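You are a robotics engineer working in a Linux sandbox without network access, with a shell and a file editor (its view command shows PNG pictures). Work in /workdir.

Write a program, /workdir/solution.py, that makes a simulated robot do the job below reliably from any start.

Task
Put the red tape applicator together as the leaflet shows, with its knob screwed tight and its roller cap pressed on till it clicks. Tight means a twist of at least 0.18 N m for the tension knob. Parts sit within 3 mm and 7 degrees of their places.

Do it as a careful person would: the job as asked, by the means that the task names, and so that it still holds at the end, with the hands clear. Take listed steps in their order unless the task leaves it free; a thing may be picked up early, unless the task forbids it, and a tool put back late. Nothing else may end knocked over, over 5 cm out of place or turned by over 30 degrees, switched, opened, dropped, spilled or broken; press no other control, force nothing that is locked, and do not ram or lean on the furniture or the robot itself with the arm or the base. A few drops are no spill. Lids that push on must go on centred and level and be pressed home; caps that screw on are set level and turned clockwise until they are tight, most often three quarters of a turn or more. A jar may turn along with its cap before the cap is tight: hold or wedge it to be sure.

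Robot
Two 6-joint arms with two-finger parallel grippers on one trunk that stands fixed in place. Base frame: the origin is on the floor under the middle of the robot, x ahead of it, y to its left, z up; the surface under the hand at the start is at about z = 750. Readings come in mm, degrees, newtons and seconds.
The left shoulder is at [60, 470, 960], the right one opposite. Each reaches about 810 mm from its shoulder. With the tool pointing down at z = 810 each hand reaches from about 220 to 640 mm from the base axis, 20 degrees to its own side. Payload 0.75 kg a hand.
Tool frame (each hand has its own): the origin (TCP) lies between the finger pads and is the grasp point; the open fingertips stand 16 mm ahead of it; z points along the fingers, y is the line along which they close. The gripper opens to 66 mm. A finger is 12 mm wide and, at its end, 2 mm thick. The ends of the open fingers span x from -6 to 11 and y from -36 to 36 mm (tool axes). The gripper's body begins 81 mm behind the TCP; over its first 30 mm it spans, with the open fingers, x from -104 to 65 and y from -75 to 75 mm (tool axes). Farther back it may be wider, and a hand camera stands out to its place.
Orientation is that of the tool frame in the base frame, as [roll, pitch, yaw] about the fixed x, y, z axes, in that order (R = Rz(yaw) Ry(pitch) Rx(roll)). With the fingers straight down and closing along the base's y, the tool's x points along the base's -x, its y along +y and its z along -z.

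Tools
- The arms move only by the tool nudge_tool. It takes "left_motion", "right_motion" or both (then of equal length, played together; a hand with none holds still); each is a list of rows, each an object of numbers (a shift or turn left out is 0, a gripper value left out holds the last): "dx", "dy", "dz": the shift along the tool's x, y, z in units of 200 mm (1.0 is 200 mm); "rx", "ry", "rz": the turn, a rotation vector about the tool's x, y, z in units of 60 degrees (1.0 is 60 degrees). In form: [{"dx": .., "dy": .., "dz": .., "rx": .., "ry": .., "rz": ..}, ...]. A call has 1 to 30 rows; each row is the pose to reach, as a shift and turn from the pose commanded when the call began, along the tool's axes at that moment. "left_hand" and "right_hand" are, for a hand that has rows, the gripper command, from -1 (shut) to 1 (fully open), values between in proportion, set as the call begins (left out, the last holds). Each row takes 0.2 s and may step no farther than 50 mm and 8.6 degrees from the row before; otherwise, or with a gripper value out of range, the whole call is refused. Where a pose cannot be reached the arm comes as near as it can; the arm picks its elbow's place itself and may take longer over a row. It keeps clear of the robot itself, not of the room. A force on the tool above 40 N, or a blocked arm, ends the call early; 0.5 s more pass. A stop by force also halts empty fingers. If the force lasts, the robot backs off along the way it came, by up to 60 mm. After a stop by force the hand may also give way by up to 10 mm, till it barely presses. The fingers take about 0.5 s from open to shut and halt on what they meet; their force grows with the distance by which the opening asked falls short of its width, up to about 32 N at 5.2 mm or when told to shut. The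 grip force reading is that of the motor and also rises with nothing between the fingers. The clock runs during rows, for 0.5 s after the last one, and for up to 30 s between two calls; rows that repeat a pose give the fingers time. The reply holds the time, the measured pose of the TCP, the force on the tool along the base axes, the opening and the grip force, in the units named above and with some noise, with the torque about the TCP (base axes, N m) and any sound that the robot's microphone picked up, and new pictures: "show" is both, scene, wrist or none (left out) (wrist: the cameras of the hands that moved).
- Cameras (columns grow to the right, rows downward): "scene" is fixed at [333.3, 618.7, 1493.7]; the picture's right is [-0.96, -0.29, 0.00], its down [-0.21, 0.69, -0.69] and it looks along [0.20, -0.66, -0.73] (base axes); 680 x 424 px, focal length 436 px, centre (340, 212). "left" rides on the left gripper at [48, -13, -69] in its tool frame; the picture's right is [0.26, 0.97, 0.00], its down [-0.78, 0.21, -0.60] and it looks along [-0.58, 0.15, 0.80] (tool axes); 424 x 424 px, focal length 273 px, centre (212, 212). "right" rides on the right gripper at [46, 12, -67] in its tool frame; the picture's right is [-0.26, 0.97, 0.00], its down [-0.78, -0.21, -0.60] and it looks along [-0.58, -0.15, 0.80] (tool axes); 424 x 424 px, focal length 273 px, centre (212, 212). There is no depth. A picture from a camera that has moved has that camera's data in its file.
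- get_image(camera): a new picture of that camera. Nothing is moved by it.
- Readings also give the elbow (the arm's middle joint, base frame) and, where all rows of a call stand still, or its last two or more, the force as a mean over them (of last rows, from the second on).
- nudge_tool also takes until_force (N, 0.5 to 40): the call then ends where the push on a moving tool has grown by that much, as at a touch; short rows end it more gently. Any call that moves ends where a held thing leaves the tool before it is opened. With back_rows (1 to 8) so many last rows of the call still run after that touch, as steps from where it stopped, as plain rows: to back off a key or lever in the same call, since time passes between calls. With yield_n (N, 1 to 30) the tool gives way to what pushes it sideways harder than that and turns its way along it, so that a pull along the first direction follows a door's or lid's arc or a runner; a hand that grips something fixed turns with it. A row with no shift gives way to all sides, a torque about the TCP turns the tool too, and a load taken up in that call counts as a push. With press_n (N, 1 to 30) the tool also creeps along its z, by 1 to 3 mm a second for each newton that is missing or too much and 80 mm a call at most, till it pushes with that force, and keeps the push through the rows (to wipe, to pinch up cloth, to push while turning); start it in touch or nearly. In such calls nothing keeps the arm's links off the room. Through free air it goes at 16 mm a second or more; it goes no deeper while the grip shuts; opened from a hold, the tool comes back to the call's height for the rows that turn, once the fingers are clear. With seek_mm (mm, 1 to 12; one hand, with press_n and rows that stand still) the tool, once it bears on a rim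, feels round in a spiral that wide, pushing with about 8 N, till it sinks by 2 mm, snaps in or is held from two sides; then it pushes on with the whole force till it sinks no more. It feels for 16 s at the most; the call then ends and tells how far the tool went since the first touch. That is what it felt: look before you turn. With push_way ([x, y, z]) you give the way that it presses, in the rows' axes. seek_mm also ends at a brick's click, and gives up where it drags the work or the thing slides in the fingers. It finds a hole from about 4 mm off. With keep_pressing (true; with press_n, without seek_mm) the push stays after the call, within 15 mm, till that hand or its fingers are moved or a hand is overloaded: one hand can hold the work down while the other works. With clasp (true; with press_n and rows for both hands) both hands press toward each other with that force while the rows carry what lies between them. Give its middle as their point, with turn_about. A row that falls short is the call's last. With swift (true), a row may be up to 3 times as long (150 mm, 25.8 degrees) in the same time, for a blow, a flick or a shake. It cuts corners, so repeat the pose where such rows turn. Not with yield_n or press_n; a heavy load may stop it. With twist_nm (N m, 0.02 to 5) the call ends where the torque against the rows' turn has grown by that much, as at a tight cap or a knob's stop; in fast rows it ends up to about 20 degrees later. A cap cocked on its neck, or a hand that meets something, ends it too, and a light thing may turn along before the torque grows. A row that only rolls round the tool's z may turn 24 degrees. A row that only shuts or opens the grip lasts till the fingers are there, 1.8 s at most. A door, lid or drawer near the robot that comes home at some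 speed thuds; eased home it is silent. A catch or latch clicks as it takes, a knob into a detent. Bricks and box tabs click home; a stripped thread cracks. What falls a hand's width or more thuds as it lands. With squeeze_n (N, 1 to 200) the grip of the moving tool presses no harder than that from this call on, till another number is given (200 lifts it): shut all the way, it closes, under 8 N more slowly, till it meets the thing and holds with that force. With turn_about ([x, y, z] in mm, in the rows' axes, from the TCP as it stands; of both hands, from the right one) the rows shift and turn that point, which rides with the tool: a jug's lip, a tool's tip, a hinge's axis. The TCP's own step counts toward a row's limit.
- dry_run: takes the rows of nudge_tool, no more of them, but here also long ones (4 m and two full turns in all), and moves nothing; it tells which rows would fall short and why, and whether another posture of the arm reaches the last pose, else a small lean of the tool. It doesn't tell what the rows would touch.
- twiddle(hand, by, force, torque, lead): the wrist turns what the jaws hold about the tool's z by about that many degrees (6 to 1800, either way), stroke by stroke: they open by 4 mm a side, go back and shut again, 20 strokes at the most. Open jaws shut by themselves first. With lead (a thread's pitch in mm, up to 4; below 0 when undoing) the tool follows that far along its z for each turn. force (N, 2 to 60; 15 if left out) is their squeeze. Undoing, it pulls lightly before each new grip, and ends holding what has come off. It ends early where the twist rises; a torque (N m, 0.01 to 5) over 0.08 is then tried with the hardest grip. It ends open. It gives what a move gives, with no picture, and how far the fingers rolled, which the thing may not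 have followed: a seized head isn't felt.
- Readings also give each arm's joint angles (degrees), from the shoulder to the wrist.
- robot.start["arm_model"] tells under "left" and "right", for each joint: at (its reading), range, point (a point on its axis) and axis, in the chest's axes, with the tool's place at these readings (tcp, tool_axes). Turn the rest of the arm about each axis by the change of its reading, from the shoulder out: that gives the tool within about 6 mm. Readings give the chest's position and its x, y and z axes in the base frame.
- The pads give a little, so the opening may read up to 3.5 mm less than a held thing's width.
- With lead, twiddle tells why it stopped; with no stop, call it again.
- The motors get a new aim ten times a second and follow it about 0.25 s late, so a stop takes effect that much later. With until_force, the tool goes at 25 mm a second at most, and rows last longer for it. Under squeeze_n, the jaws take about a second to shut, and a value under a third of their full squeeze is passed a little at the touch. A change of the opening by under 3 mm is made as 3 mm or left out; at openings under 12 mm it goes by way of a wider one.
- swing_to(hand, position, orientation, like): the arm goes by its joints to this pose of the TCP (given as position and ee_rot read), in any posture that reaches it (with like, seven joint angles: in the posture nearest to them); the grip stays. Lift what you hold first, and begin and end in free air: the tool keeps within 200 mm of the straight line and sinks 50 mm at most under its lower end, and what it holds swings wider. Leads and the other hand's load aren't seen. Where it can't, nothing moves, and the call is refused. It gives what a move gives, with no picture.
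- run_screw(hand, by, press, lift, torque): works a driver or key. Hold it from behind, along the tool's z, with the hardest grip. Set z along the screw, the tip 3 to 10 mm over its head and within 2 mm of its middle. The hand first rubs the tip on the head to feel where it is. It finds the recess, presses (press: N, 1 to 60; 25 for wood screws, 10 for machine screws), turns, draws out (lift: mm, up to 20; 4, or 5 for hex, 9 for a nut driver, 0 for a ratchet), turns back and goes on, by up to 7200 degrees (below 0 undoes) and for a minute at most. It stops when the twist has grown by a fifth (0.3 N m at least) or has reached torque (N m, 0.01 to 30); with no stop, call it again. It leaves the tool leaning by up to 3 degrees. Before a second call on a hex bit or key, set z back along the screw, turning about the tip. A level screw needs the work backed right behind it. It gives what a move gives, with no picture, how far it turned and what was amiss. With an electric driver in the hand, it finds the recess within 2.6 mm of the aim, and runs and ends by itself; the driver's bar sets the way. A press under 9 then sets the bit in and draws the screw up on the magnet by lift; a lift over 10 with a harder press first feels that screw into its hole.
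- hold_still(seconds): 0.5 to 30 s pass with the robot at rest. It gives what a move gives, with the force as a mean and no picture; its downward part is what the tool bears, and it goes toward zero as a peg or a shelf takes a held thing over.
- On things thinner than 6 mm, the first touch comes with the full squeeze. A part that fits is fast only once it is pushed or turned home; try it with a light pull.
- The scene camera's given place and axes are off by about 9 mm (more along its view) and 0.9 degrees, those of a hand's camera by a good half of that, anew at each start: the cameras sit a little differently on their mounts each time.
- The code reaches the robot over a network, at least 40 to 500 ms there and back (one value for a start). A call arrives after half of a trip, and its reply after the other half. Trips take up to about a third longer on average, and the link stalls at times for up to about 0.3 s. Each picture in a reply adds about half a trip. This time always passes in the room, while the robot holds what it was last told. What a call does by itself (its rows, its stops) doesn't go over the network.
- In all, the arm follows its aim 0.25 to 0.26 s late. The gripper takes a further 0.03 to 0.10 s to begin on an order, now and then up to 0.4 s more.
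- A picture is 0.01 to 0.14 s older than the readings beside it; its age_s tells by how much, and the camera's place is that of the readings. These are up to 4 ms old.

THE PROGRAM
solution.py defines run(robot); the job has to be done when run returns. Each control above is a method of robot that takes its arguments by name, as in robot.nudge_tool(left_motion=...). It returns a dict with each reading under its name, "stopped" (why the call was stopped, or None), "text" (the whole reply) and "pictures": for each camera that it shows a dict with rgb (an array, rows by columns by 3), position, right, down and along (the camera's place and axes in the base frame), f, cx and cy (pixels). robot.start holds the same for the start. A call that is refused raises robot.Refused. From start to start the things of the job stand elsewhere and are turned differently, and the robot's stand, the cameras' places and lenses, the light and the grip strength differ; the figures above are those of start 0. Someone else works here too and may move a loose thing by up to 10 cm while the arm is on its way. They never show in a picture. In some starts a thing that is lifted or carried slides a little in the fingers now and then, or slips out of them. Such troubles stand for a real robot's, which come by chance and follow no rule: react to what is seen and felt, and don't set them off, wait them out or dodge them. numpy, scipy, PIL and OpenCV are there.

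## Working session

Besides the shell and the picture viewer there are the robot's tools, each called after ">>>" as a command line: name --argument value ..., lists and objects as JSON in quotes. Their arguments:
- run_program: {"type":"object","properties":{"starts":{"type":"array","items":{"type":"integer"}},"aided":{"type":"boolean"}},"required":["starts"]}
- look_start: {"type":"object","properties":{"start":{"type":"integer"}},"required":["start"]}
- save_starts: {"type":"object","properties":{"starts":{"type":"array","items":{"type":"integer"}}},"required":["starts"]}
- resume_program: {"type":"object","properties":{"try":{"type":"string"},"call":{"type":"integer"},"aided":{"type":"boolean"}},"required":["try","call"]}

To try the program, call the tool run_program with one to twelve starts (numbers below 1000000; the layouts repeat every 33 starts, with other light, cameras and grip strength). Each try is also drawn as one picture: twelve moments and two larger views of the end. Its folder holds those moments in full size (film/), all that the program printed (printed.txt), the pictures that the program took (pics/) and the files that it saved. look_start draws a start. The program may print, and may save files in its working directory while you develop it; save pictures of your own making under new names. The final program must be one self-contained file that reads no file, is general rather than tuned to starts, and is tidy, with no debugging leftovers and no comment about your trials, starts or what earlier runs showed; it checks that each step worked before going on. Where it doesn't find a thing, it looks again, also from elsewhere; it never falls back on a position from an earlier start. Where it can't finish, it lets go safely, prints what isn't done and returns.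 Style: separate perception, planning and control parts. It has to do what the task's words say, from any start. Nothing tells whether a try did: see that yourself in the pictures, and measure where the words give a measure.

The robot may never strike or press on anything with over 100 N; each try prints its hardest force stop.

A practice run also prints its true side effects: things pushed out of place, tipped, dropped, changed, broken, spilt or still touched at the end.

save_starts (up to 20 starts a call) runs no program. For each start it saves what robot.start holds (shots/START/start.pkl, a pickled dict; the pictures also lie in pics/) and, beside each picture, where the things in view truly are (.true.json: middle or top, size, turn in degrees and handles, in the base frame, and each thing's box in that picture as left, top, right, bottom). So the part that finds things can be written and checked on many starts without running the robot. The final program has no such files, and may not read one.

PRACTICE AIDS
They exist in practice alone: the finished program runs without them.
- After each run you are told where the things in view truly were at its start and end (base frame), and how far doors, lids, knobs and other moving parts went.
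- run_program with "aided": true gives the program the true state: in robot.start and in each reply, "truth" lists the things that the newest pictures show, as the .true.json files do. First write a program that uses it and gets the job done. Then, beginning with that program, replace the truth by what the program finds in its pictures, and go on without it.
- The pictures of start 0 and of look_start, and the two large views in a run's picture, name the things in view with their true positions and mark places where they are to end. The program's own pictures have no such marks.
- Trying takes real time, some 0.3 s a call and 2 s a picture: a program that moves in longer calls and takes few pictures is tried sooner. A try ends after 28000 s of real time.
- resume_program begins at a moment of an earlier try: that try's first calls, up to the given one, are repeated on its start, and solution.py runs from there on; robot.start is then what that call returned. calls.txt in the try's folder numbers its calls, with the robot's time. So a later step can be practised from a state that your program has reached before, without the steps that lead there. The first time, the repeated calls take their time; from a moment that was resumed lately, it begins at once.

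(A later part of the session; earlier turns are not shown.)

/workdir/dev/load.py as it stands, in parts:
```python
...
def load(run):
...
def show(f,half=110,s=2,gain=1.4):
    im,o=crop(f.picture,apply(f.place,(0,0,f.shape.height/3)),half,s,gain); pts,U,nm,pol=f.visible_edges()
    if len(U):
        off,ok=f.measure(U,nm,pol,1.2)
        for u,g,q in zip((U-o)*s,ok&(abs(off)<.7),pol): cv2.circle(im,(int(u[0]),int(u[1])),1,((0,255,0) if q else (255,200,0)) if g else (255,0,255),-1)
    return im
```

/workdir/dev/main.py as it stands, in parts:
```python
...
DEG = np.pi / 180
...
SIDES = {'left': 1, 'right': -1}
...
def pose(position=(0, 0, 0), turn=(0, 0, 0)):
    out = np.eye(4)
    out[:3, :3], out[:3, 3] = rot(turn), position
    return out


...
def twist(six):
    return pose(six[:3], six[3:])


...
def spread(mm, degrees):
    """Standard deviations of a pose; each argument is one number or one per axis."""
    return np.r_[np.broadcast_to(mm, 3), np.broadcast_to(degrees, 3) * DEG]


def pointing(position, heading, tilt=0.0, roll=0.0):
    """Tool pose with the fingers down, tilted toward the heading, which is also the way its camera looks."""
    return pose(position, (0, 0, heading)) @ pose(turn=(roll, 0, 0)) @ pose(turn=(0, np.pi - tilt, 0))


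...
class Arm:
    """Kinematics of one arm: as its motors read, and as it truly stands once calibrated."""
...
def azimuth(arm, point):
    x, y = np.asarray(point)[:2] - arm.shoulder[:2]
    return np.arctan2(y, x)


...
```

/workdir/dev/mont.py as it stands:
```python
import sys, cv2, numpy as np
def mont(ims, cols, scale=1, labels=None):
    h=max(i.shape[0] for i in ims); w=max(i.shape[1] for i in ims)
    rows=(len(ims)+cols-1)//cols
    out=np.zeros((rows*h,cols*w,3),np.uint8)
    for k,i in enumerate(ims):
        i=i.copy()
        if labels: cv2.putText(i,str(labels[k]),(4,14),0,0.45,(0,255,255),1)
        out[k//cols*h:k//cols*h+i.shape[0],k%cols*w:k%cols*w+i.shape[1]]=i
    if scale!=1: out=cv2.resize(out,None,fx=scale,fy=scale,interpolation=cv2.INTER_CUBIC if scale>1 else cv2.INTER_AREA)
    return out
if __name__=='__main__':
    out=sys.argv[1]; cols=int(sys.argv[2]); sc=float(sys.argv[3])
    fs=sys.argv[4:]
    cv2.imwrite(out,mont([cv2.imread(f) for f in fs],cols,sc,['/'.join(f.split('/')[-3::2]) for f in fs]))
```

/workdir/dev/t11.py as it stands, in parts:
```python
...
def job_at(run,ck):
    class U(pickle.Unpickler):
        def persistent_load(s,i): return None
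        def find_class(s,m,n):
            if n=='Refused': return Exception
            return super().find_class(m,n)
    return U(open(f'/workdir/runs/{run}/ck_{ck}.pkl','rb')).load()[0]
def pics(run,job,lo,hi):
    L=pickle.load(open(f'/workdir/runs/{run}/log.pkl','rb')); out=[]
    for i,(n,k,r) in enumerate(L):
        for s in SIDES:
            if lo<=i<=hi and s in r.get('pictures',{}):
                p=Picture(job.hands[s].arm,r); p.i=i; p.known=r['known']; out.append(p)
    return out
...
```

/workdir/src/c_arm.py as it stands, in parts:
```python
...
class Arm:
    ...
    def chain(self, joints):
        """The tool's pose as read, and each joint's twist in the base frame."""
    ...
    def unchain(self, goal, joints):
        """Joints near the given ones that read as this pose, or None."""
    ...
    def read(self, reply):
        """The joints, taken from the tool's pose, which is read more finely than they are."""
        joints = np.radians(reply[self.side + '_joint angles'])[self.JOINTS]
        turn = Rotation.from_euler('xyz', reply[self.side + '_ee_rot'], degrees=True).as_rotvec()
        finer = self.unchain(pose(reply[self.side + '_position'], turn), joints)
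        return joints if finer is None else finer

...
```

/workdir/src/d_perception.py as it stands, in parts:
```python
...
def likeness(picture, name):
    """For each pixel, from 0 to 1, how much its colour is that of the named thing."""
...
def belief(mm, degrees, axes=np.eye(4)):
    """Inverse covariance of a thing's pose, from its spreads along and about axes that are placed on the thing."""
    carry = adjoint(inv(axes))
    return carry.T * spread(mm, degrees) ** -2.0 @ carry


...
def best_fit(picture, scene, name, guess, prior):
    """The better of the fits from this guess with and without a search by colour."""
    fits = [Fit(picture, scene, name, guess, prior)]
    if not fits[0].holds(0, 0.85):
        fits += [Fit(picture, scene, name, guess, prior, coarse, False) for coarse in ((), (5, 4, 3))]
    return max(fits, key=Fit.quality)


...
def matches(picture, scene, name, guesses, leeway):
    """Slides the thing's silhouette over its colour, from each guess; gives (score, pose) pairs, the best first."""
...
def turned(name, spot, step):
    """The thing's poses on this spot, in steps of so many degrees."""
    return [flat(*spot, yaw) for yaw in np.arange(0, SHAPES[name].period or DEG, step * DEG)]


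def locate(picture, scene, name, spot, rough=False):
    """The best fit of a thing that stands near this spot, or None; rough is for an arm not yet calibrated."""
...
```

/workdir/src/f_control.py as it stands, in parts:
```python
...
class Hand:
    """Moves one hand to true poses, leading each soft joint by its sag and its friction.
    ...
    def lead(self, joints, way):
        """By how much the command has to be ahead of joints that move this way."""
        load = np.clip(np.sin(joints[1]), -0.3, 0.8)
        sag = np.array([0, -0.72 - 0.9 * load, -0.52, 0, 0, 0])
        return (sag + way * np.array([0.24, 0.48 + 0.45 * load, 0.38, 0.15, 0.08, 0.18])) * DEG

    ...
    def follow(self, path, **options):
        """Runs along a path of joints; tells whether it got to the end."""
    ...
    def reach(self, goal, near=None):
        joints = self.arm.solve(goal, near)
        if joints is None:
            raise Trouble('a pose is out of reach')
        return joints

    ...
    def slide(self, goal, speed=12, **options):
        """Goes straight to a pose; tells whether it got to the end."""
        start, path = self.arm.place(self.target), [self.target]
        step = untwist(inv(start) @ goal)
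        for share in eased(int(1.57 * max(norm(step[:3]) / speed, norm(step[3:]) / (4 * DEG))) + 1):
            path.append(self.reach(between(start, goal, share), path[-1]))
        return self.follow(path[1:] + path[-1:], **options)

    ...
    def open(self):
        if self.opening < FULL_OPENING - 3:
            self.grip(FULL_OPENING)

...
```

```bash
cd /workdir && sed -n '/MOUNT ring/,/MOUNT hub/p' runs/029_start21/out.txt | grep -v "ck \|settle" | head -50 | cut -c1-150; for s in 27 30; do grep " tight\| turn " runs/029_start$s/out.txt | tail -24 | awk '{printf "%s %s %s | ", $2,$3,$4} END{print ""}'; done; sed -n '/MOUNT hub/,/SETBACK/p' runs/029_start29/out.txt | cut -c1-150
```

```text
44 MOUNT ring
44 frame to [390.0 20.0] -120.00 (knob)
44  take knob left tilt 0.00 price 0.41 [383.9 101.1 758.0]
46   seen knob None T[382 99 758 y-122 t0]
48   search knob [383.9 101.1 758.0] [383.5 101.1 758.2] T[382 99 758 y-122 t0]
48  take knob left tilt 0.00 price 0.41 [383.5 101.1 758.0]
50   seen knob None T[382 99 758 y-122 t0]
52   search knob [383.5 101.1 758.0] [383.6 101.0 758.1] T[382 99 758 y-122 t0]
52  take knob left tilt 0.00 price 0.41 [383.6 101.0 758.0]
54   seen knob None T[382 99 758 y-122 t0]
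56   search knob [383.6 101.0 758.0] [383.3 101.0 758.5] T[382 99 758 y-122 t0]
56  take knob left tilt 0.00 price 0.41 [383.3 101.0 758.0]
58   seen knob ([382.8 101.2 758.7] 28.15 146 1.00 0.92) T[382 99 758 y-122 t0]
63   glance knob [0.1 -0.0 0.3] 155 1.00 0.94
65   gripped [-1.2 -0.3 -0.5] 29.80
67   in hand [0.1 0.1 -1.1] [-0.1 -0.0 0.3] 132 0.98 0.88 29.80
70   set down [0.8 0.2 0.2]
73  take frame left tilt 45.00 price 10.95 [607.9 44.2 758.0]
76   seen frame ([607.7 44.1 757.5] 121.75 276 0.92 0.94) T[606 42 758 y122 t0]
80   glance frame [0.0 -0.1 -0.6] 295 0.99 0.93
83   gripped [-0.2 0.1 0.8] 7.10
85   in hand [-0.3 -0.1 0.1] [0.1 0.5 0.4] 346 0.99 0.97 7.10
90   set down [0.2 0.6 -0.3]
93  take frame left tilt 0.00 price 0.99 [410.2 20.6 758.0]
95   seen frame ([415.7 17.4 758.6] -134.74 481 0.91 0.93) T[414 15 758 y-135 t0]
101   glance frame [0.3 -0.2 0.1] 329 0.92 0.92
104   gripped [-0.2 0.9 1.7] 7.10
106   in hand [-0.2 3.6 -2.1] [4.7 0.8 0.8] 286 0.96 0.96 7.10
111   set down [-0.9 -2.4 1.2]
116   search frame [389.1 17.6 758.0] [389.6 18.9 758.4] T[388 16 758 y-118 t0]
120   cal right (518 0.98 0.89) 2
123   cal right (449 0.85 0.90) 2
128   cal left (352 0.99 0.92) 2
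131   cal left (397 0.72 0.84) 2
131  take ring left tilt 14.00 price 3.43 [627.6 187.6 758.0]
133   seen ring ([626.8 187.4 758.8] 0.11 135 0.98 0.98) T[626 185 758 y67 t0]
139   glance ring [-0.1 -0.1 0.5] 146 0.98 0.98
143   gripped [-0.7 -0.2 0.6] 30.70
145   in hand [-0.2 -0.1 -0.2] [0.7 0.0 -0.3] 121 0.98 0.88 30.70
147   in hand [0.2 -0.0 -0.1] [0.1 0.0 -0.1] 122 0.97 0.89 30.70
147   seen frame ([389.1 18.6 757.9] -118.02 322 0.98 0.94) T[388 16 758 y-118 t0]
150   in hand [-0.1 -0.1 0.0] [-0.0 0.0 -0.1] 122 0.95 0.89 30.70
150   glance frame [0.4 0.2 -0.1] 263 0.91 0.92
150    guide [0.2 0.0 -0.0]
157   in hand [0.2 0.2 -0.0] [0.0 -0.0 -0.0] 122 0.98 0.90 30.70
157    feel 0 (3.58 0.91 0.14) (-1.90 1.80 8.60)
158    feel 2 (3.58 0.91 0.15) (-5.50 7.90 7.80)
159    feel 2 (3.72 0.92 0.14) (-0.80 -1.00 7.60)
160    feel -2 (3.62 0.85 0.14) (-4.40 4.10 5.10)
161    feel -2 (4.52 0.88 0.06) (0.00 1.80 9.50)
turn 1.72 -131.25 | turn 2.39 -130.06 | turn 3.05 -129.67 | turn 3.71 -132.33 | turn 4.38 -128.33 | turn 5.04 -129.91 | turn 5.70 -8.45 | tight 115.49 0.10 | tight 112.50 0.13 | tight 109.48 0.18 | tight 106.63 0.21 | tight 103.37 0.24 | tight 100.63 0.29 | tight 97.76 0.32 | tight 94.47 0.28 | tight 91.67 0.20 | tight 88.36 0.17 | turn 6.03 110.66 | tight 93.46 0.12 | tight 90.63 0.29 | tight 87.66 0.33 | tight 84.48 0.30 | tight 81.50 0.14 | tight 78.71 0.20 | 
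turn 0 -134.17 | turn 0.37 -134.35 | turn 0.99 -133.17 | turn 1.65 -133.10 | turn 2.32 -132.33 | turn 2.98 -129.46 | turn 3.64 -129.28 | turn 4.31 -129.02 | turn 4.97 -127.12 | turn 5.64 -26.57 | tight 122.05 0.19 | tight 119.02 0.21 | tight 116.23 0.28 | tight 113.29 0.30 | tight 110.40 0.33 | tight 107.61 0.38 | tight 104.30 0.36 | tight 101.43 0.31 | tight 97.86 0.28 | tight 95.18 0.27 | tight 92.21 0.20 | tight 88.87 0.14 | 
133 MOUNT hub
133  take hub left tilt 28.00 price 5.70 [598.3 110.1 758.0]
135   seen hub ([597.7 109.6 758.0] 58.03 443 0.86 0.85) T[593 112 758 y148 t0]
139    settle [-0.3 0.3 3.0]
140    settle [0.6 0.5 -2.7]
141   glance hub [0.2 -0.4 0.3] 402 0.96 0.92
142    settle [-0.4 0.7 -2.8]
143    settle [0.5 0.6 -0.2]
144   gripped [-0.6 -0.6 -0.6] 20.40
146   in hand [-0.2 -0.8 0.7] [-0.7 0.3 0.2] 398 0.97 0.83 20.40
146 ck put_on
148   in hand [0.1 0.0 0.2] [0.0 -0.0 -0.0] 397 0.96 0.87 20.40
148   seen frame ([409.3 23.4 757.8] -119.49 177 0.96 0.90) T[405 24 758 y-119 t0]
150    settle [-0.3 -0.0 -3.1]
151    settle [-0.2 0.8 -1.0]
152   in hand [-0.1 -0.0 0.0] [0.0 0.1 -0.0] 397 0.96 0.86 20.40
152   glance frame [0.1 0.5 0.0] 86 0.91 0.94
152    guide [0.2 0.6 -0.0]
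153    settle [0.7 1.2 -0.2]
154    settle [1.6 -0.7 0.4]
155    settle [-0.9 -0.3 1.2]
156    settle [-2.6 0.3 0.9]
157    settle [1.4 -0.9 0.4]
158    settle [1.3 0.5 1.1]
159    settle [0.1 -0.6 1.8]
161   in hand [0.4 1.3 0.9] [1.0 0.0 -0.7] 397 0.78 0.81 20.40
161    feel 0 (2.85 3.04 -0.08) (0.40 -0.70 9.90)
162    feel 2 (2.56 2.92 0.15) (9.70 -7.30 0.60)
163    feel 2 (2.16 2.60 0.09) (9.80 -7.60 2.60)
164    feel -2 (2.23 2.47 0.09) (9.00 -5.60 1.30)
165    feel -2 (-0.27 -5.11 -3.63) (6.70 -5.70 -1.00)
167    settle [-0.5 0.1 0.1]
168   in hand [0.1 0.4 0.2] [0.3 0.0 -0.1] 398 0.94 0.87 20.40
168   glance frame [-3.3 1.4 1.1] 86 0.42 0.44
168 SETBACK the frame has been moved
169 MOUNT hub
171   search frame [409.6 23.8 758.0] None T[400 24 758 y-116 t0]
173   search frame [386.8 91.4 758.0] None T[400 24 758 y-116 t0]
177   search frame [384.0 -68.6 758.0] [403.6 23.6 759.0] T[400 24 758 y-116 t0]
177 ck put_on
180   in hand [0.3 0.0 0.5] [0.1 -0.1 0.0] 398 0.95 0.88 20.40
180   seen frame ([404.0 23.3 757.7] -116.71 173 0.97 0.92) T[400 24 758 y-116 t0]
182    settle [-0.2 1.4 -2.2]
183   in hand [-0.1 0.0 -0.0] [0.0 0.1 -0.0] 398 0.91 0.86 20.40
183   glance frame [0.2 0.5 -0.0] 81 0.90 0.94
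183    guide [0.3 0.6 -0.0]
184    settle [-0.3 1.1 -2.1]
185    settle [-0.3 0.8 -0.8]
186    settle [-0.2 -1.4 1.2]
187    settle [-0.6 -1.7 1.2]
188    settle [0.5 -0.2 0.9]
190   in hand [0.2 1.0 0.7] [0.7 0.1 -0.5] 398 0.91 0.84 20.40
190    feel 0 (0.38 -1.49 -7.82) (-0.20 -0.40 3.50)
192   lower 51.23 [1.5 0.5 52.1] (0.70 -1.20 3.80)
193   lower -2 [0.9 2.0 0.4] (1.40 -1.90 5.40)
198   seen frame ([404.7 20.8 757.7] -116.34 435 0.94 0.78) T[400 21 758 y-116 t0]
198   after [-0.4 -0.2 0.4 0.6 -0.3 -0.5] 408 0.96 0.91 T[402 49 769 y153 t0] T[400 21 758 y-116 t0]
198   sits True
198 ck run
198 MOUNT tape
198  take tape left tilt 0.00 price 0.02 [391.1 291.8 758.0]
200   seen tape ([391.8 292.1 757.0] -0.39 498 1.00 0.99) T[386 293 758 y-123 t0]
203    settle [-0.3 -1.4 -1.2]
204   glance tape [0.4 0.2 -0.8] 511 0.97 0.95
205    settle [-0.5 -0.3 -0.9]
206   gripped [-1.1 1.0 0.0] 12.20
208   in hand [0.1 -0.6 -0.7] [1.1 -0.2 -0.0] 405 0.56 0.71 12.20
208 ck put_on
210   in hand [0.0 0.2 -0.2] [0.3 -0.0 0.0] 403 0.90 0.86 12.20
210   seen frame ([404.6 20.4 758.0] -116.46 99 0.98 0.91) T[400 21 758 y-116 t0]
214    settle [-0.4 2.3 -2.4]
215    settle [-0.8 -0.5 1.1]
216   in hand [0.0 0.1 -0.1] [0.2 -0.0 0.1] 403 0.86 0.81 12.20
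216   glance frame [0.4 -0.1 -0.3] 59 1.00 0.92
216    guide [0.4 0.0 -0.3]
217    settle [-0.0 -2.4 1.3]
218    settle [-0.6 -1.2 1.2]
219    settle [-0.1 1.0 -0.3]
220    settle [0.1 0.8 -0.4]
222   in hand [-0.0 0.0 -0.1] [0.1 0.0 -0.0] 405 0.90 0.82 12.20
222    feel 0 (1.52 -0.36 -8.51) (1.30 -0.20 2.20)
224   lower 18.20 [1.0 0.2 17.9] (0.20 0.90 1.70)
225   lower -2 [1.5 -0.2 -0.2] (1.80 -0.50 3.60)
231   seen frame ([405.4 19.1 758.0] -116.32 304 0.96 0.92) T[401 20 758 y-116 t0]
231   after [1.5 -0.5 -0.0 0.3 -0.4 0.1] 486 1.00 1.00 T[402 46 772 y-158 t0] T[401 20 758 y-116 t0]
231   sits True
231 ck run
231 MOUNT collar
231  take collar left tilt 0.00 price 0.17 [467.1 131.3 758.0]
234   seen collar ([465.9 129.5 757.5] -0.51 81 0.96 0.93) T[461 131 758 y133 t0]
238    settle [0.7 -0.1 0.5]
239   glance collar [0.0 0.3 -0.2] 138 0.88 0.88
240    settle [1.0 0.1 0.2]
241    settle [0.8 0.3 0.3]
242   gripped [-0.5 -0.2 -0.5] 24.40
244   in hand [-0.2 -0.2 -0.0] [-0.3 0.1 -0.0] 116 0.90 0.84 24.40
244 ck put_on
247   in hand [0.1 0.1 -0.0] [0.1 0.0 -0.0] 116 0.97 0.91 24.40
247   seen frame ([405.5 19.1 758.0] -116.38 139 0.96 0.87) T[401 20 758 y-116 t0]
249    settle [1.2 0.9 1.1]
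250   in hand [-0.1 0.1 0.0] [0.0 0.0 -0.0] 116 0.90 0.85 24.40
250   glance frame [-0.1 -0.1 -0.2] 102 1.00 0.96
250    guide [-0.0 -0.1 -0.2]
251    settle [1.3 0.8 1.3]
252    settle [0.5 1.7 2.2]
253    settle [0.8 -1.3 0.8]
254    settle [0.2 -0.1 0.7]
256   in hand [-0.2 -0.0 0.0] [0.0 0.0 -0.2] 118 0.95 0.86 24.40
256    feel 0 (0.14 0.37 -6.21) (1.10 -1.50 2.40)
258   lower -2 [0.9 0.0 0.4] (1.00 -2.00 3.20)
263   seen frame ([405.1 18.9 758.2] -116.39 305 0.99 0.94) T[401 20 758 y-116 t0]
263   after [0.4 0.3 0.5 1.4 -0.5 -2.1] 89 0.89 0.92 T[403 48 822 y127 t0] T[401 20 758 y-116 t0]
263   sits True
263 ck run
263 MOUNT knob
263  take knob left tilt 0.00 price 0.49 [329.3 75.5 758.0]
265   seen knob ([327.8 75.2 757.9] -3.17 133 0.94 0.91) T[323 76 758 y27 t0]
268    settle [0.0 0.9 -1.0]
269   glance knob [0.1 -0.2 -0.3] 171 0.95 0.89
270    settle [0.3 1.1 -1.1]
271    settle [0.7 0.6 -1.0]
272   gripped [-1.5 0.6 0.7] 30.30
274   in hand [0.1 -0.7 0.8] [1.0 0.0 0.0] 156 0.99 0.88 30.30
279   seen frame ([405.0 19.4 758.2] -116.55 388 0.81 0.78) T[401 20 758 y-116 t0]
279    brace 12.02 11.75 [53.1 36.1 98.8 -11.0 20.3 -143.4]
279    brace 9.98 16.11 [50.3 36.1 98.4 4.8 20.3 115.2]
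279    brace 8.44 31.46 [45.7 36.4 100.6 42.0 20.4 118.0]
279    brace 7.84 25.13 [45.8 36.3 100.8 42.0 20.2 133.1]
279    brace 7.63 26.75 [45.9 36.2 100.8 41.9 20.0 148.3]
279    brace 7.53 35.25 [42.3 37.6 101.0 60.8 25.4 104.0]
283    settle [-1.6 0.7 -0.5]
284    settle [0.5 -0.2 0.3]
286   braced [67.0 22.5 7.1] [0.8 2.8 6.2] (-6.70 -7.20 9.40)
286 ck put_on
289   in hand [-0.2 0.2 0.1] [0.1 0.1 0.1] 157 0.95 0.79 30.30
289   seen frame ([406.3 20.7 758.0] -115.78 113 0.96 0.96) T[402 22 758 y-115 t0]
291    settle [-0.3 -0.4 0.4]
292   in hand [-0.3 0.1 0.1] [0.0 0.1 -0.1] 157 0.95 0.77 30.30
292   glance frame [0.4 -0.2 -0.5] 111 1.00 0.96
292    guide [0.1 -0.2 -0.5]
293    settle [0.2 0.7 0.9]
294    settle [1.1 -1.0 1.0]
295    settle [-0.3 0.3 0.8]
297   in hand [-0.5 7.7 2.5] [1.6 0.1 -0.5] 170 0.99 0.78 30.00
297    feel 0 (1.82 -0.21 -0.12) (3.60 -4.40 7.90)
299    settle [-1.3 -0.3 0.5]
300   in hand [-0.0 0.1 0.2] [0.0 -0.0 -0.0] 169 0.95 0.70 30.00
300   glance frame [0.4 1.0 0.2] 108 0.95 0.80
300    guide [0.1 1.0 0.2]
301    settle [-0.6 0.4 0.4]
302    settle [-0.3 -0.3 1.1]
304   in hand [-0.1 0.0 0.5] [-0.0 0.1 -0.0] 169 0.89 0.70 30.00
304    feel 0 (-0.45 0.54 -3.20) (-7.60 8.80 4.40)
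306    turn 0 -137.47 0.16 [408.7 49.6 836.8] 29.60 (-10.80 12.90 2.20)
310    knob [1.5 0.6 0.1] -1.63 0.83 0.80 T[404 51 837 y-143 t0] T[403 23 758 y-115 t0]
311    settle [-0.4 -0.6 -0.1]
314    turn 0.41 -111.10 0.16 [409.4 49.9 835.9] 30.30 (11.20 -11.70 1.10)
318    knob [1.3 -0.1 0.0] 1.59 0.88 0.84 T[406 51 836 y-22 t0] T[405 23 758 y-116 t0]
319    settle [-0.3 0.8 -0.9]
320    settle [-0.2 -0.1 -0.4]
323    turn 1.08 -109.47 0.15 [411.0 49.7 835.5] 29.60 (7.80 -9.10 -0.30)
327    knob [1.2 -0.1 -0.1] -0.50 0.81 0.80 T[407 51 835 y98 t0] T[405 23 758 y-116 t0]
328    settle [-1.1 0.2 -0.3]
329    settle [-0.9 -1.0 -0.6]
330    settle [1.0 -0.5 -0.7]
331    settle [0.6 0.8 0.1]
334    turn 1.74 -109.80 0.12 [413.5 50.1 833.9] 30.70 (7.60 -8.90 -1.50)
338    knob [1.8 -0.5 -0.1] -0.28 0.85 0.82 T[409 51 834 y-142 t0] T[407 23 758 y-117 t0]
339    settle [0.2 0.3 -1.2]
342    turn 2.41 -109.72 0.11 [415.3 49.6 834.6] 30.30 (12.60 -12.70 -1.50)
346    knob [1.9 -0.2 -0.1] 1.39 0.91 0.86 T[410 50 834 y-21 t0] T[408 22 758 y-118 t0]
347    settle [1.1 -0.1 0.5]
348    settle [-0.2 -0.7 0.7]
351    turn 3.07 -108.55 0.19 [415.6 48.9 831.8] 29.60 (10.80 -11.90 -1.10)
355    knob [1.4 -0.1 -0.2] -1.18 0.82 0.81 T[412 50 833 y99 t0] T[409 22 758 y-119 t0]
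356    settle [0.6 0.1 0.3]
359    turn 3.73 -109.54 0.16 [417.6 49.0 830.9] 30.70 (7.90 -6.20 -1.20)
363    knob [0.8 -0.2 -0.0] -0.08 0.80 0.76 T[413 50 832 y-141 t0] T[410 22 758 y-119 t0]
364    settle [0.4 -0.8 -0.2]
365    settle [-0.8 0.2 0.1]
368    turn 4.40 -109.35 0.12 [420.4 48.6 830.7] 30.30 (10.60 -12.30 -2.10)
372    knob [2.1 -0.3 0.1] 1.69 0.83 0.79 T[415 50 831 y-19 t0] T[412 22 758 y-120 t0]
373    settle [0.5 1.0 -1.4]
374    settle [-0.3 0.1 -1.0]
377    turn 5.06 -107.61 0.13 [421.8 48.0 830.8] 29.60 (12.30 -11.70 -0.20)
381    knob [2.7 -0.5 -0.2] -1.09 0.80 0.77 T[417 49 830 y100 t0] T[414 21 758 y-121 t0]
382    settle [-0.4 -0.0 0.2]
385    stopped: stopped in row 16 (left hand): the torque grew by the amount asked; the commanded pose is now the measured one
385    turn 5.73 9.48 -0.18 [424.6 47.2 829.4] 30.70 (-6.40 6.50 -1.80)
389    knob [2.7 -0.7 -0.1] 0.38 0.84 0.79 T[420 49 830 y-21 t0] T[417 21 758 y-121 t0]
390    settle [-0.4 -2.8 8.6]
391    settle [0.1 0.5 3.1]
392    settle [-0.5 1.5 -0.9]
393    settle [0.4 1.3 -0.4]
394    settle [-1.1 -0.2 -0.3]
397    tight 127.97 0.21 [426.1 48.3 830.1] 29.60 (-11.50 10.80 4.40)
398    tight 125.09 0.37 [428.3 48.3 830.2] 29.60 (-11.10 11.20 3.00)
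399    tight 122.30 0.40 [429.7 48.3 830.1] 29.60 (-10.70 11.40 2.70)
409   seen frame ([424.0 21.1 757.3] -126.69 146 0.99 0.95) T[419 22 758 y-126 t0]
409   after [-0.4 -0.2 1.3 -0.0 -0.0 10.5] 134 0.91 0.84 T[425 49 830 y-29 t0] T[419 22 758 y-126 t0]
409   sits True
409 ck run
409 MOUNT roller
410  take roller right tilt 0.00 price 0.15 [362.0 -303.6 758.0]
413   seen roller ([359.7 -300.6 756.9] -1.52 110 1.00 0.96) T[358 -299 758 y174 t0]
416    settle [-0.8 0.3 -1.2]
417   glance roller [-0.1 0.3 -0.1] 142 1.00 0.96
418    settle [-1.8 -0.7 -0.7]
419    settle [-1.1 -0.5 -0.9]
421   gripped [0.4 0.3 1.0] 20.00
423   in hand [-0.3 0.3 -0.1] [0.3 -0.0 -0.8] 127 0.98 0.85 20.00
423 ck put_on
425   in hand [0.0 0.0 0.0] [0.1 0.0 -0.1] 125 0.86 0.82 20.00
425   seen frame ([423.0 21.1 757.7] -126.62 264 0.80 0.72) T[419 22 758 y-126 t0]
427    settle [-1.3 -0.6 -0.6]
428   in hand [0.0 -0.0 0.0] [0.1 0.0 -0.1] 125 0.73 0.74 20.00
428   glance frame [0.4 -0.1 0.4] 317 0.81 0.76
428    guide [0.3 0.0 0.5]
429    settle [-0.7 -0.7 -0.8]
430    settle [1.2 0.3 -0.5]
431    settle [-0.8 -1.6 -0.3]
432    settle [0.5 0.3 -1.3]
434   in hand [0.1 -0.0 -0.0] [0.0 -0.1 -0.1] 125 0.84 0.79 20.00
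434    feel 0 (0.03 -0.03 -6.87) (0.90 0.80 4.50)
436   lower 43.48 [0.4 -0.1 45.7] (-0.40 1.20 3.70)
437   lower -2 [-0.6 -0.7 -0.1] (-0.10 -0.50 5.60)
442   seen frame ([423.6 20.9 758.2] -126.60 341 0.80 0.74) T[420 22 758 y-126 t0]
442   after [-0.1 -0.8 1.1 -1.8 -1.2 0.1] 76 0.91 0.91 T[394 -31 761 y-163 t0] T[420 22 758 y-126 t0]
442   sits True
442 ck run
442 MOUNT cap
442  take cap right tilt 0.00 price 0.39 [374.5 -256.6 758.0]
444   seen cap ([373.5 -258.8 757.3] -0.49 60 0.93 0.95) T[371 -257 758 y67 t0]
447    settle [0.6 0.1 0.6]
448   glance cap [-0.1 0.1 -0.4] 80 1.00 0.95
449    settle [0.0 1.1 0.7]
450    settle [-0.4 1.0 0.9]
452   gripped [1.5 0.1 -0.7] 13.70
454   in hand [0.3 -0.5 -0.1] [-0.9 -0.2 -0.6] 37 1.00 0.89 13.70
454 ck put_on
456   in hand [0.1 1.2 0.0] [0.8 0.1 -0.8] 38 0.89 0.87 13.70
456   seen frame ([423.7 21.0 757.6] -126.51 340 0.87 0.82) T[420 22 758 y-126 t0]
458    settle [0.1 0.7 1.3]
459   in hand [0.4 -1.3 0.2] [0.4 0.3 -1.4] 40 1.00 0.93 13.70
459   glance frame [0.1 -0.3 0.6] 331 0.80 0.75
459    guide [-0.0 -0.1 0.7]
460    settle [-0.1 -1.2 0.3]
461    settle [0.9 -0.5 0.6]
462    settle [0.7 -0.3 0.4]
463    settle [-0.5 -0.1 -0.6]
465   in hand [-0.1 0.1 0.0] [-0.0 0.0 -0.0] 39 1.00 0.90 13.70
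465    feel 0 (2.41 -1.11 1.19) (-3.60 -3.90 10.20)
466    feel 2 (2.64 -1.06 1.19) (-6.00 -8.40 8.70)
467    feel 2 (3.29 -0.66 1.16) (7.90 8.00 11.00)
468    feel -2 (3.76 -0.05 1.35) (1.50 -0.80 7.40)
469    feel -2 (3.78 0.59 1.45) (1.00 0.90 8.30)
470    feel -2 (3.66 0.60 1.14) (1.00 2.70 8.00)
473    settle [-3.0 0.4 1.3]
474    settle [-0.3 -1.0 -0.4]
475   in hand [0.1 0.1 0.0] [0.0 -0.0 -0.0] 39 1.00 0.87 13.70
475   glance frame [-0.1 0.1 -0.1] 330 0.85 0.76
475    guide [-0.3 0.3 0.0]
476    settle [2.3 1.7 2.3]
477    settle [-0.2 -1.3 -0.6]
478    settle [-0.1 -0.2 -0.6]
480   in hand [-0.0 0.1 0.0] [0.0 -0.0 -0.0] 39 0.99 0.85 13.70
480    feel 0 (2.23 -1.29 1.26) (-7.20 -7.90 7.20)
481    feel 2 (2.07 -1.27 1.27) (-6.40 -8.30 6.00)
482    feel 2 (2.27 -0.82 1.17) (7.30 6.60 8.70)
483    feel -2 (2.36 0.25 1.37) (-3.50 -7.90 5.50)
484    feel -2 (2.35 0.60 1.47) (0.40 -0.70 6.30)
485    feel -2 (2.41 0.50 1.57) (-0.50 -1.40 5.80)
488    settle [-0.4 -0.4 -1.0]
489   in hand [0.1 0.0 0.0] [-0.0 -0.0 -0.0] 39 1.00 0.90 13.70
489   glance frame [-0.0 -0.3 0.1] 332 0.83 0.75
489    guide [-0.2 0.0 0.3]
490    settle [-1.9 -1.6 -3.8]
491    settle [0.3 1.0 2.5]
492    settle [0.4 1.1 2.3]
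493    settle [0.1 1.1 -0.2]
494    settle [-0.7 -0.4 -0.5]
496   in hand [-0.0 0.0 0.0] [-0.0 0.1 0.0] 39 0.96 0.82 13.70
496    feel 0 (3.10 0.31 0.92) (4.90 5.70 9.30)
497    feel 2 (3.50 0.11 0.82) (1.40 1.70 8.40)
498    feel 2 (3.58 0.16 0.82) (1.00 -0.40 7.20)
499    feel -2 (3.10 0.45 0.93) (-4.00 -6.70 6.00)
500    feel -2 (2.54 0.71 0.74) (-8.60 -10.00 5.80)
501    feel -2 (2.57 0.46 0.74) (-8.20 -8.90 6.70)
504    settle [-0.1 -0.6 -1.2]
505   in hand [0.1 0.1 -0.0] [0.0 -0.0 -0.0] 39 1.00 0.87 13.70
505   glance frame [0.2 -0.1 -0.3] 331 0.84 0.75
505    guide [-0.0 0.3 -0.1]
506    settle [-0.1 -1.1 -0.7]
507    settle [0.2 -0.8 -0.6]
508    settle [0.4 -0.6 -0.9]
509    settle [0.1 0.4 -0.4]
511   in hand [-0.1 0.1 0.0] [0.0 0.1 0.0] 39 1.00 0.87 13.70
511    feel 0 (-0.50 -0.54 -4.63) (-0.10 -0.60 2.20)
513   press [400.2 -29.4 833.1] (-6.90 -6.40 4.30)
514   press [400.4 -29.3 833.0] (-4.20 -2.60 7.40)
515   press [401.0 -28.7 832.8] (1.70 2.80 11.00)
516    heard snap
516   press [400.6 -28.7 832.0] (-1.50 -0.40 13.70)
521   seen frame ([425.5 20.3 758.1] -125.91 361 0.83 0.81) T[421 21 758 y-125 t0]
521   after [-0.5 -0.2 3.0 0.4 0.2 1.0] 56 0.95 0.89 T[397 -32 815 y91 t0] T[421 21 758 y-125 t0]
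521   sits True
521 ck run
521 MOUNT bar
521  take bar right tilt 0.00 price 1.75 [519.2 -307.6 761.0]
523   seen holder ([518.3 -307.6 758.1] 88.98 192 0.61 0.69) T[517 -305 758 y-91 t0]
527    settle [0.2 -0.0 0.0]
528   glance holder [-0.0 -0.3 0.3] 177 0.71 0.76
529    settle [-1.1 -0.8 -1.2]
530    settle [-1.0 0.8 -0.5]
532   gripped [-0.0 -1.1 0.4] 1.50
534   in hand [-0.0 0.7 0.2] [1.1 0.0 -2.5] 68 0.83 0.85 1.50
534 ck put_on
537   in hand [-0.1 -0.3 -0.2] [-0.3 -0.0 -0.0] 67 0.61 0.73 1.50
537   seen frame None T[421 21 758 y-125 t0]
539   in hand [0.2 -0.1 0.3] [-0.1 -0.1 -0.0] 67 0.85 0.87 1.50
539   seen frame ([425.7 20.5 757.7] -126.07 167 0.92 0.87) T[421 21 758 y-125 t0]
542    settle [-0.9 -1.4 -2.3]
543    settle [-0.1 0.2 -0.7]
544   in hand [-0.1 0.0 0.2] [0.0 0.1 0.0] 67 0.76 0.84 1.50
544   glance frame [-0.4 -0.2 -0.3] 196 0.95 0.65
544    guide None
545    settle [-0.9 -0.4 -1.7]
546    settle [-0.6 -0.6 0.6]
547    settle [0.4 0.6 0.8]
549   in hand [0.3 -1.1 -0.0] [-1.1 -0.3 -1.7] 63 0.88 0.90 1.50
549    feel 0 (0.20 -0.54 -7.94) (1.30 0.60 1.90)
551   lower -2 [-0.5 -0.7 2.9] (-10.50 -11.30 6.00)
557   seen frame ([425.3 20.1 758.2] -126.08 314 0.90 0.81) T[421 21 758 y-126 t0]
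557   after [-0.2 -0.4 0.2 -0.1 -0.3 -0.2] 63 0.86 0.92 T[414 -60 761 y-125 t0] T[421 21 758 y-126 t0]
557   sits True
557 ck run
557 MOUNT grip
557  take grip right tilt 21.00 price 3.89 [550.4 -386.4 758.0]
559   seen grip ([548.7 -386.6 758.3] 48.93 214 0.90 0.82) T[548 -384 758 y49 t0]
562    settle [-0.2 -0.4 -0.1]
563   glance grip [-0.5 -0.4 0.9] 235 0.95 0.84
564    settle [-0.1 -0.6 -0.2]
565   gripped [-0.5 0.6 -0.6] 12.20
567   in hand [0.5 -0.0 0.3] [0.9 -0.3 -0.8] 187 0.88 0.73 12.20
567 ck put_on
569   in hand [0.2 -0.0 -0.3] [0.0 -0.0 -0.1] 187 0.93 0.76 12.20
569   seen frame ([425.2 20.1 758.6] -125.96 259 0.92 0.85) T[421 21 758 y-126 t0]
571    settle [1.6 0.8 4.6]
572    settle [0.7 -0.5 0.6]
573   in hand [-0.3 0.1 0.2] [0.3 0.3 -0.2] 186 0.94 0.71 12.20
573   glance frame [0.0 0.0 0.0] 0 0.00 0.00
573    guide None
574    settle [-0.7 1.5 1.7]
575    settle [0.4 0.7 1.7]
576    settle [0.2 0.0 -0.3]
578   in hand [0.0 0.0 0.1] [-0.0 -0.0 -0.1] 186 0.91 0.67 12.20
578    feel 0 (0.16 0.43 -7.42) (-2.10 -2.50 2.60)
580   lower -2 [1.4 0.4 -0.2] (-0.70 0.70 3.90)
580    settle [-0.5 -1.4 0.2]
581    settle [0.4 -0.2 0.9]
586   seen frame ([424.7 20.2 758.3] -126.10 88 0.88 0.91) T[421 21 758 y-126 t0]
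586   after [1.5 -0.2 -1.6 0.6 0.1 0.5] 130 0.92 0.79 T[474 10 780 y55 t0] T[421 21 758 y-126 t0]
586   sits True
587 end t 1309.10
```

```bash
cd /workdir && cat > dev/t43.py <<'E'
from t11 import *
main.log=lambda *a:None
job=job_at('029_start21',44); sc=job.scene; ims=[]
for p in pics('029_start21',job,46,58):
    g=sc.loose['knob']; m=matches(p,sc,'knob',turned('knob',g[:2,3],20),11.2)
    f=best_fit(p,sc,'knob',g,belief((3,3,1),(.3,.3,8))); l=locate(p,sc,'knob',g[:2,3])
    print(p.i,[round(x[0],2) for x in m],f.count,f.support,f.agreement,l and l.support)
    if p.i in(46,58):
        ims+=[show(f,70,3),cv2.resize(np.repeat((likeness(p,'knob')*255).astype(np.uint8)[...,None],3,2),(420,420))]
cv2.imwrite('/tmp/a.jpg',mont(ims,4,0.8))
E
cd dev; OMP_NUM_THREADS=1 python3 t43.py
```

```text
46 [0.22, 0.22] 157 0.9765261575896372 0.910828025477707 None
48 [0.94, 0.94] 63 1.0 1.0 1.0
50 [0.21, 0.21] 153 0.9877359183373723 0.9084967320261438 None
52 [0.94, 0.94] 66 1.0 1.0 1.0
54 [0.25, 0.25] 153 0.9990453110082984 0.9150326797385621 None
56 [0.95, 0.94] 66 0.9815426997245179 0.9848484848484849 0.9815426997245179
58 [0.61, 0.61] 146 0.9991030658838879 0.9246575342465754 0.9991846053489889
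```

View /tmp/a.jpg

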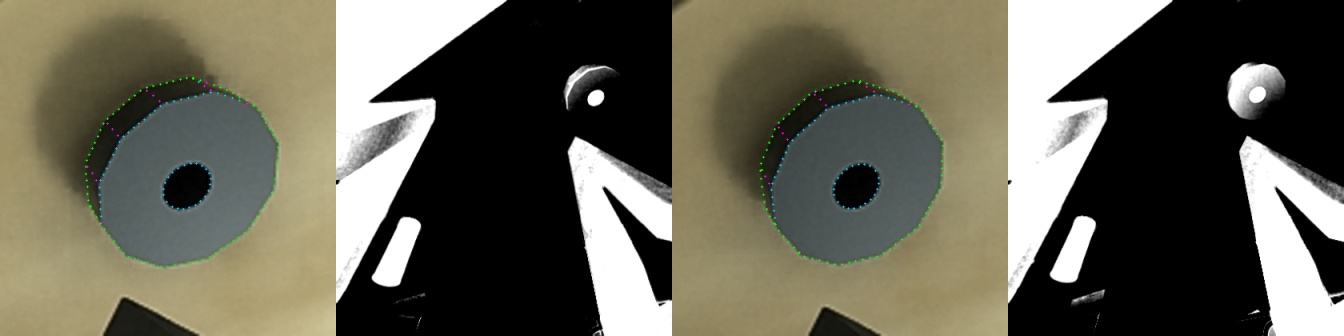

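```bash
cd /workdir && cat > dev/t44.py <<'E'
# reconstruct aims; dump per call: aim path, joints
from load import *
import glob
from multiprocessing import Pool
def do(d):
    L=pickle.load(open(d+'/log.pkl','rb')); st=L[0][2]; out={}
    for s in SIDES:
        arm=Arm(st,s); q=arm.read(st); lead=lambda q,w: Hand.lead(None,q,w); aim=q+lead(q,np.zeros(6)); rec=[]
        for i,(n,k,r) in enumerate(L[1:],1):
            if n!='nudge_tool' or s+'_motion' not in k: continue
            P=arm.chain(aim)[0]; path=[aim]
            for row in k[s+'_motion']:
                v=np.array([row[c] for c in ('dx','dy','dz','rx','ry','rz')])*spread(200,60)
                path.append(path[-1] if not v.any() else arm.unchain(P@twist(v),path[-1]))
            if r['stopped'] or 'out of reach' in r['text'] or any(p is None for p in path): break
            aim=path[-1]; q1=arm.read(r); rec.append(dict(i=i,path=np.array(path),q0=q,q=q1,F=r[s+'_wrist_force'],w=r[s+'_gripper_width'],t=r['t'])); q=q1
        out[s]=rec
    return d[14:],out
if __name__=='__main__':
    D=dict(Pool(2).map(do,sorted(glob.glob('/workdir/runs/02[679]*')))); pickle.dump(D,open('/workdir/dev/aims.pkl','wb'))
E
cat > dev/t45.py <<'E'
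from load import *
D=pickle.load(open('aims.pkl','rb')); lead=lambda q,w: Hand.lead(None,q,w)
for d,o in D.items():
    line=d[:3]+d[9:]
    for s,rec in o.items():
        fr=[];sd=[]
        for j in range(6):
            pairs=[]; last=None
            for r in rec:
                dq=(r['q']-r['q0'])[j]/DEG; da=np.diff(r['path'][:,j]); da=da[abs(da)>1e-6]
                if abs(dq)>.04 and len(da) and np.sign(da[-1])==np.sign(dq):
                    w=np.sign(dq); res=(r['path'][-1]-r['q']-lead(r['q'],np.full(6,w)))[j]/DEG
                    if last and last[0]!=w and abs(r['q']-last[2])[:3].max()<4*DEG: pairs.append(w*(res-last[1])/2)
                    last=(w,res,r['q'])
            fr.append(np.median(pairs) if len(pairs)>3 else np.nan); sd.append(np.median(np.abs(pairs-fr[-1]))*1.5 if len(pairs)>3 else np.nan)
        line+=f'  {s[0]} '+' '.join('%4.0f'%(100*f) for f in fr)+' sd'+' '.join('%2.0f'%(100*f) for f in sd)
    print(line)
E
cd dev; OMP_NUM_THREADS=1 python3 t44.py && python3 t45.py
```

```text
02610  l   -1   -2   -3  -18   -3   20 sd 5 13 25  5 19 22  r    4   -0    1  -14   -3   -1 sd 6 10 21  9 12 23
02611  l  nan  nan  -13  nan    7  nan sdnan nan 26 nan  6 nan  r  -15    4   -2  nan   -2  -12 sd12  3 11 nan  9  8
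02612  l    4    0   -1  -14   -5   12 sd10 19 19  8 17 28  r    1    6   -6  -12   -5   -1 sd17  6 23 13 10 23
02614  l    5    5    1  -17   -9   -7 sd12 10 15 11 12 14  r  nan  nan  nan  nan  nan  nan sdnan nan nan nan nan nan
0266  l    0   -3   -2  -16  -10   15 sd 9 18 19  5 22 21  r    4    2    3  -11   -7   -5 sd 9  9 15  9 17 14
0267  l    5   -5   -7  -17   -8   12 sd 6 20 25  7 16 21  r   -5   -9   -4  -18    2   -4 sd 8 15 26  4 24  7
0268  l   -3   -4   -8  -15   -2   20 sd 5 14 20  9 15 32  r    2    1   -3  -16  -10   -8 sd14 20 19  9 22 18
0269  l   -9   -9   -1  -16   -0   25 sd 6 20 11  6 11 26  r   -1    0    7  -13   -8   -3 sd 5  8 11 10 14  7
02711  l    1   -1    3  -18    3   24 sd 5 16 10  6 14 27  r    1    1    1  -17   -7   -0 sd 4  6 18  5 12 13
02714  l    0    3   -0  -19   -8   23 sd 6 15 23 13 23 30  r  nan   -0  nan  -12  nan   -5 sdnan  6 nan  5 nan 19
02715  l   -1   -4   -6   -9   -5   16 sd 5 15 17 14 23 25  r   -4   -1    3  -15   -5    8 sd 5 13 20  8 19 29
02716  l  nan    6   -5  nan   -7  nan sdnan  8 21 nan 11 nan  r    2   -8  -14  -10   -1  nan sd 2 11 14  4 12 nan
02717  l    2    2    1  -17   -7    3 sd 9 14 21 10 18 26  r   -5   -0    4  -16   -6   -2 sd10 11 18 11 15 10
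0278  l   -2   -3   -3  -18   -3   11 sd 5 12 16 10 16 23  r   -4    3   -8  -13   -5   -5 sd 8 13 26 10 24  8
02918  l   -1   -4    2  -11    1   29 sd 8 18 22 12 20 23  r  nan    9   13   -9    5  -14 sdnan 14 16 10 11  7
02920  l  nan    2   -3   -9   -2   -5 sdnan 11 24  5 27  7  r   -5    5   -3  -13   -5   -8 sd12  4 30  9 28 15
02921  l    3   -1  -11  -14  -12   10 sd 7 13 23 11 18 26  r   -1   -1  -10  -15  -14   -7 sd 6 13 20  7 10 14
02922  l   -4   -5   -7  -16   -0   14 sd 7 15 13  8 14 21  r    3    5   -9  -12    5   -9 sd 7 16 21 10 19  7
02923  l   -0   -5   -6  -18   -9    5 sd 3 15 21  7 19 29  r   -4    5   -5  -12  -10   11 sd12 14 20 12 13 10
02925  l  nan  nan  nan  nan  nan  nan sdnan nan nan nan nan nan  r  nan  nan  nan  nan  nan  nan sdnan nan nan nan nan nan
02926  l    0   -4    0  -15    0   15 sd 4 12 19  8 21 17  r    0    3   -9  -15  -13   -5 sd 3  9 22  6 21 10
02927  l    3   -5    1  -15  -11   16 sd 6 14 13  9 14 33  r   -5    9    2  -17   -9  -17 sd13  9 20 12 18 13
02928  l   -3   -7   -2  -10    1   15 sd 3 18 17 11 13 22  r   -0    1    4  -11    1   -4 sd 9  8 22 16 14 14
02929  l    1   -0   -2  -15   -7    8 sd 4  9 18 10 18 20  r    1    1   -2  -14   -5    1 sd 6 11 25  6 17 13
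02930  l    7   -5   -4  -13   -6    8 sd 9 20 18  9 14 24  r   -1    0    7  -11   -3    4 sd 8  8 16 15 19 10
02931  l   -3    2    1  -13  -10   -3 sd14 14 17  9 10 18  r  nan  nan  nan  nan  nan  nan sdnan nan nan nan nan nan
```

```bash
cd /workdir && cat > dev/t46.py <<'E'
from load import *
D=pickle.load(open('aims.pkl','rb'))
for d,s,lo,hi in (('029_start29','left',149,161),('029_start21','left',149,157),('029_start29','left',181,190)):
    print(d)
    for r in D[d][s]:
        if lo<=r['i']<=hi:
            f=lambda v:' '.join('%5.2f'%x for x in v[[0,1,2,4]]/DEG)
            print(r['i'],'%2d'%(len(r['path'])-1),'da',f(r['path'][-1]-r['path'][0]),' dq',f(r['q']-r['q0']),' e',f(r['path'][-1]-r['q']))
    print(r['q']/DEG)
E
cd dev; python3 t46.py
```

```text
029_start29
149 12 da 15.45  9.83 -10.17 -4.81  dq 15.53  8.64 -9.18 -5.04  e  0.24 -0.66 -1.24  0.22
150  4 da  0.02  0.78  1.71 -1.39  dq  0.04  0.45  0.94 -1.30  e  0.22 -0.33 -0.46  0.13
151  2 da  0.02  0.14  0.21 -0.34  dq  0.07  0.25  0.01 -0.27  e  0.17 -0.44 -0.26  0.05
152  1 da  0.00  0.00  0.00  0.00  dq  0.02 -0.01  0.06 -0.05  e  0.15 -0.43 -0.32  0.11
153  3 da -0.56  0.38  0.38 -0.60  dq -0.08  0.46  0.37 -0.56  e -0.33 -0.51 -0.31  0.07
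154  2 da -0.15 -0.59  0.08  0.01  dq -0.10 -0.01  0.00  0.50  e -0.37 -1.09 -0.23 -0.43
155  2 da -0.06  0.75 -1.11  0.31  dq -0.19  0.53 -0.76  0.42  e -0.24 -0.88 -0.58 -0.54
156  2 da  0.25 -0.48  0.48 -0.10  dq -0.03  0.07 -0.13 -0.25  e  0.04 -1.43  0.03 -0.39
157  2 da  0.38 -1.11  0.67 -0.26  dq  0.15 -0.71  1.14 -0.46  e  0.27 -1.83 -0.45 -0.19
158  2 da -0.11  1.51 -1.01  0.24  dq  0.03  0.30 -0.34  0.13  e  0.12 -0.61 -1.11 -0.08
159  2 da -0.38  0.05 -0.09  0.08  dq -0.21  0.18 -0.20  0.24  e -0.05 -0.74 -1.00 -0.24
160  8 da  0.02  0.95  1.65 -1.90  dq  0.01  0.20  0.59 -2.18  e -0.03  0.02  0.05  0.05
161  1 da  0.00  0.00  0.00  0.00  dq  0.02 -0.03  0.11 -0.22  e -0.05  0.05 -0.05  0.26
[ 46.89  47.    56.12   5.2   78.56 130.34]
029_start21
149  4 da  0.06  2.02  0.75 -1.08  dq  0.02  0.61  0.95 -1.36  e  0.36 -0.75 -0.31  0.29
150  1 da  0.00  0.00  0.00  0.00  dq  0.00 -0.01  0.06 -0.05  e  0.36 -0.73 -0.37  0.34
151  4 da -0.27  0.47  0.22 -0.62  dq  0.04  0.29  0.13 -0.27  e  0.05 -0.56 -0.29 -0.01
152  2 da -0.38  0.10 -0.94  0.18  dq -0.03  0.15 -0.01  0.27  e -0.30 -0.61 -1.21 -0.10
153  2 da -0.11  0.26 -0.46  0.26  dq  0.01  0.53 -0.81  0.28  e -0.43 -0.88 -0.87 -0.12
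154  2 da -0.06 -1.59  0.23  0.09  dq -0.26 -0.19  0.04 -0.06  e -0.23 -2.28 -0.68  0.03
155  2 da  0.10 -0.08  0.72 -0.15  dq  0.04 -0.29  0.41 -0.12  e -0.17 -2.07 -0.38 -0.00
156  8 da -0.01  2.45  0.72 -1.79  dq -0.06  0.46  0.23 -1.68  e -0.12 -0.08  0.12 -0.12
157  1 da  0.00  0.00  0.00  0.00  dq  0.00  0.00 -0.00  0.00  e -0.12 -0.08  0.12 -0.12
[ 50.36  44.93  60.35   1.12  74.64 110.21]
029_start29
181 12 da 16.01 10.50 -12.65 -4.15  dq 16.20 10.49 -12.37 -4.33  e  0.31 -0.53 -1.25 -0.13
182  4 da -0.30  0.92  1.63 -1.63  dq -0.00  0.77  0.77 -1.68  e  0.00 -0.39 -0.39 -0.07
183  1 da  0.00  0.00  0.00  0.00  dq -0.00 -0.00  0.06 -0.06  e  0.00 -0.39 -0.46 -0.01
184  3 da -0.38  0.39  0.41 -0.66  dq -0.12  0.44  0.24 -0.43  e -0.26 -0.44 -0.29 -0.24
185  2 da -0.05  0.00  0.30 -0.28  dq -0.07  0.06  0.20 -0.26  e -0.24 -0.50 -0.19 -0.25
186  2 da -0.03 -1.24  0.18 -0.06  dq -0.25 -0.03  0.45 -0.18  e -0.01 -1.70 -0.46 -0.14
187  2 da  0.35  0.87 -0.89  0.06  dq -0.00 -0.03  0.04 -0.06  e  0.35 -0.80 -1.39 -0.01
188  2 da  0.30  0.41 -0.12  0.04  dq  0.38  0.04 -0.21  0.05  e  0.26 -0.43 -1.30 -0.03
189  8 da  0.00  1.01  1.60 -1.81  dq  0.06  1.09  0.55 -1.54  e  0.21 -0.50 -0.25 -0.29
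190  1 da  0.00  0.00  0.00  0.00  dq  0.01 -0.00  0.07 -0.10  e  0.20 -0.50 -0.32 -0.19
[ 46.89  47.    56.12   5.2   78.56 130.34]
```

```bash
cd /workdir && cat >> dev/exp.py <<'E'
def land(job,main):
    from main import np,DEG,pointing,pose,up,eased,apply,azimuth,TIP
    rng=np.random.default_rng(0)
    for side,spot,tilt in (('left',(405,50),28),('left',(300,-20),0),('right',(400,-30),0)):
        h=job.use(job.hands[side].arm); a=azimuth(h.arm,spot); P=pointing((*spot,900),a,tilt*DEG); job.go(h,P)
        tang=np.array([-np.sin(a),np.cos(a),0]); rad=np.array([np.cos(a),np.sin(a),0]); B=np.array([rad,tang,(0,0,1)])
        for name,way in (('V1',[(0,3),(0,7),(0,10),(0,9),(0,7),(0,4.5),(0,2),(0,.6),(0,0)]),
                         ('V2',[(2,3),(5,7),(6,10),(4,9),(2,7),(.7,4.5),(0,2),(0,.6),(0,0)]),
                         ('V3',[(3,6),(7,14),(8,20),(6,18),(3,13),(1,7),(0,2),(0,0)])):
            E=[];Dr=[]
            for k in range(7):
                G=pose(rng.uniform(-1.5,1.5,3)*(1,1,0))@P; q=h.target; path=[]
                for t,z in way: q=h.reach(pose(tang*t+(0,0,z))@G,q); path.append(q)
                h.follow(path+path[-1:]); e=B@(h.place-G)[:3,3]
                h.slide(up(-5)@G,3); E.append(e); Dr.append(B@(h.place-up(-5)@G)[:3,3]-e)
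            main.log(side,spot,name,'mean',np.mean(E[1:],0),'sd',np.std(E[1:],0),'drift',np.mean(Dr[1:],0),'sd',np.std(Dr[1:],0))
E
echo "029_start29 133 land" > resume.txt; ls runs/029_start29/ck_133*
```

```text
runs/029_start29/ck_133.pkl
```

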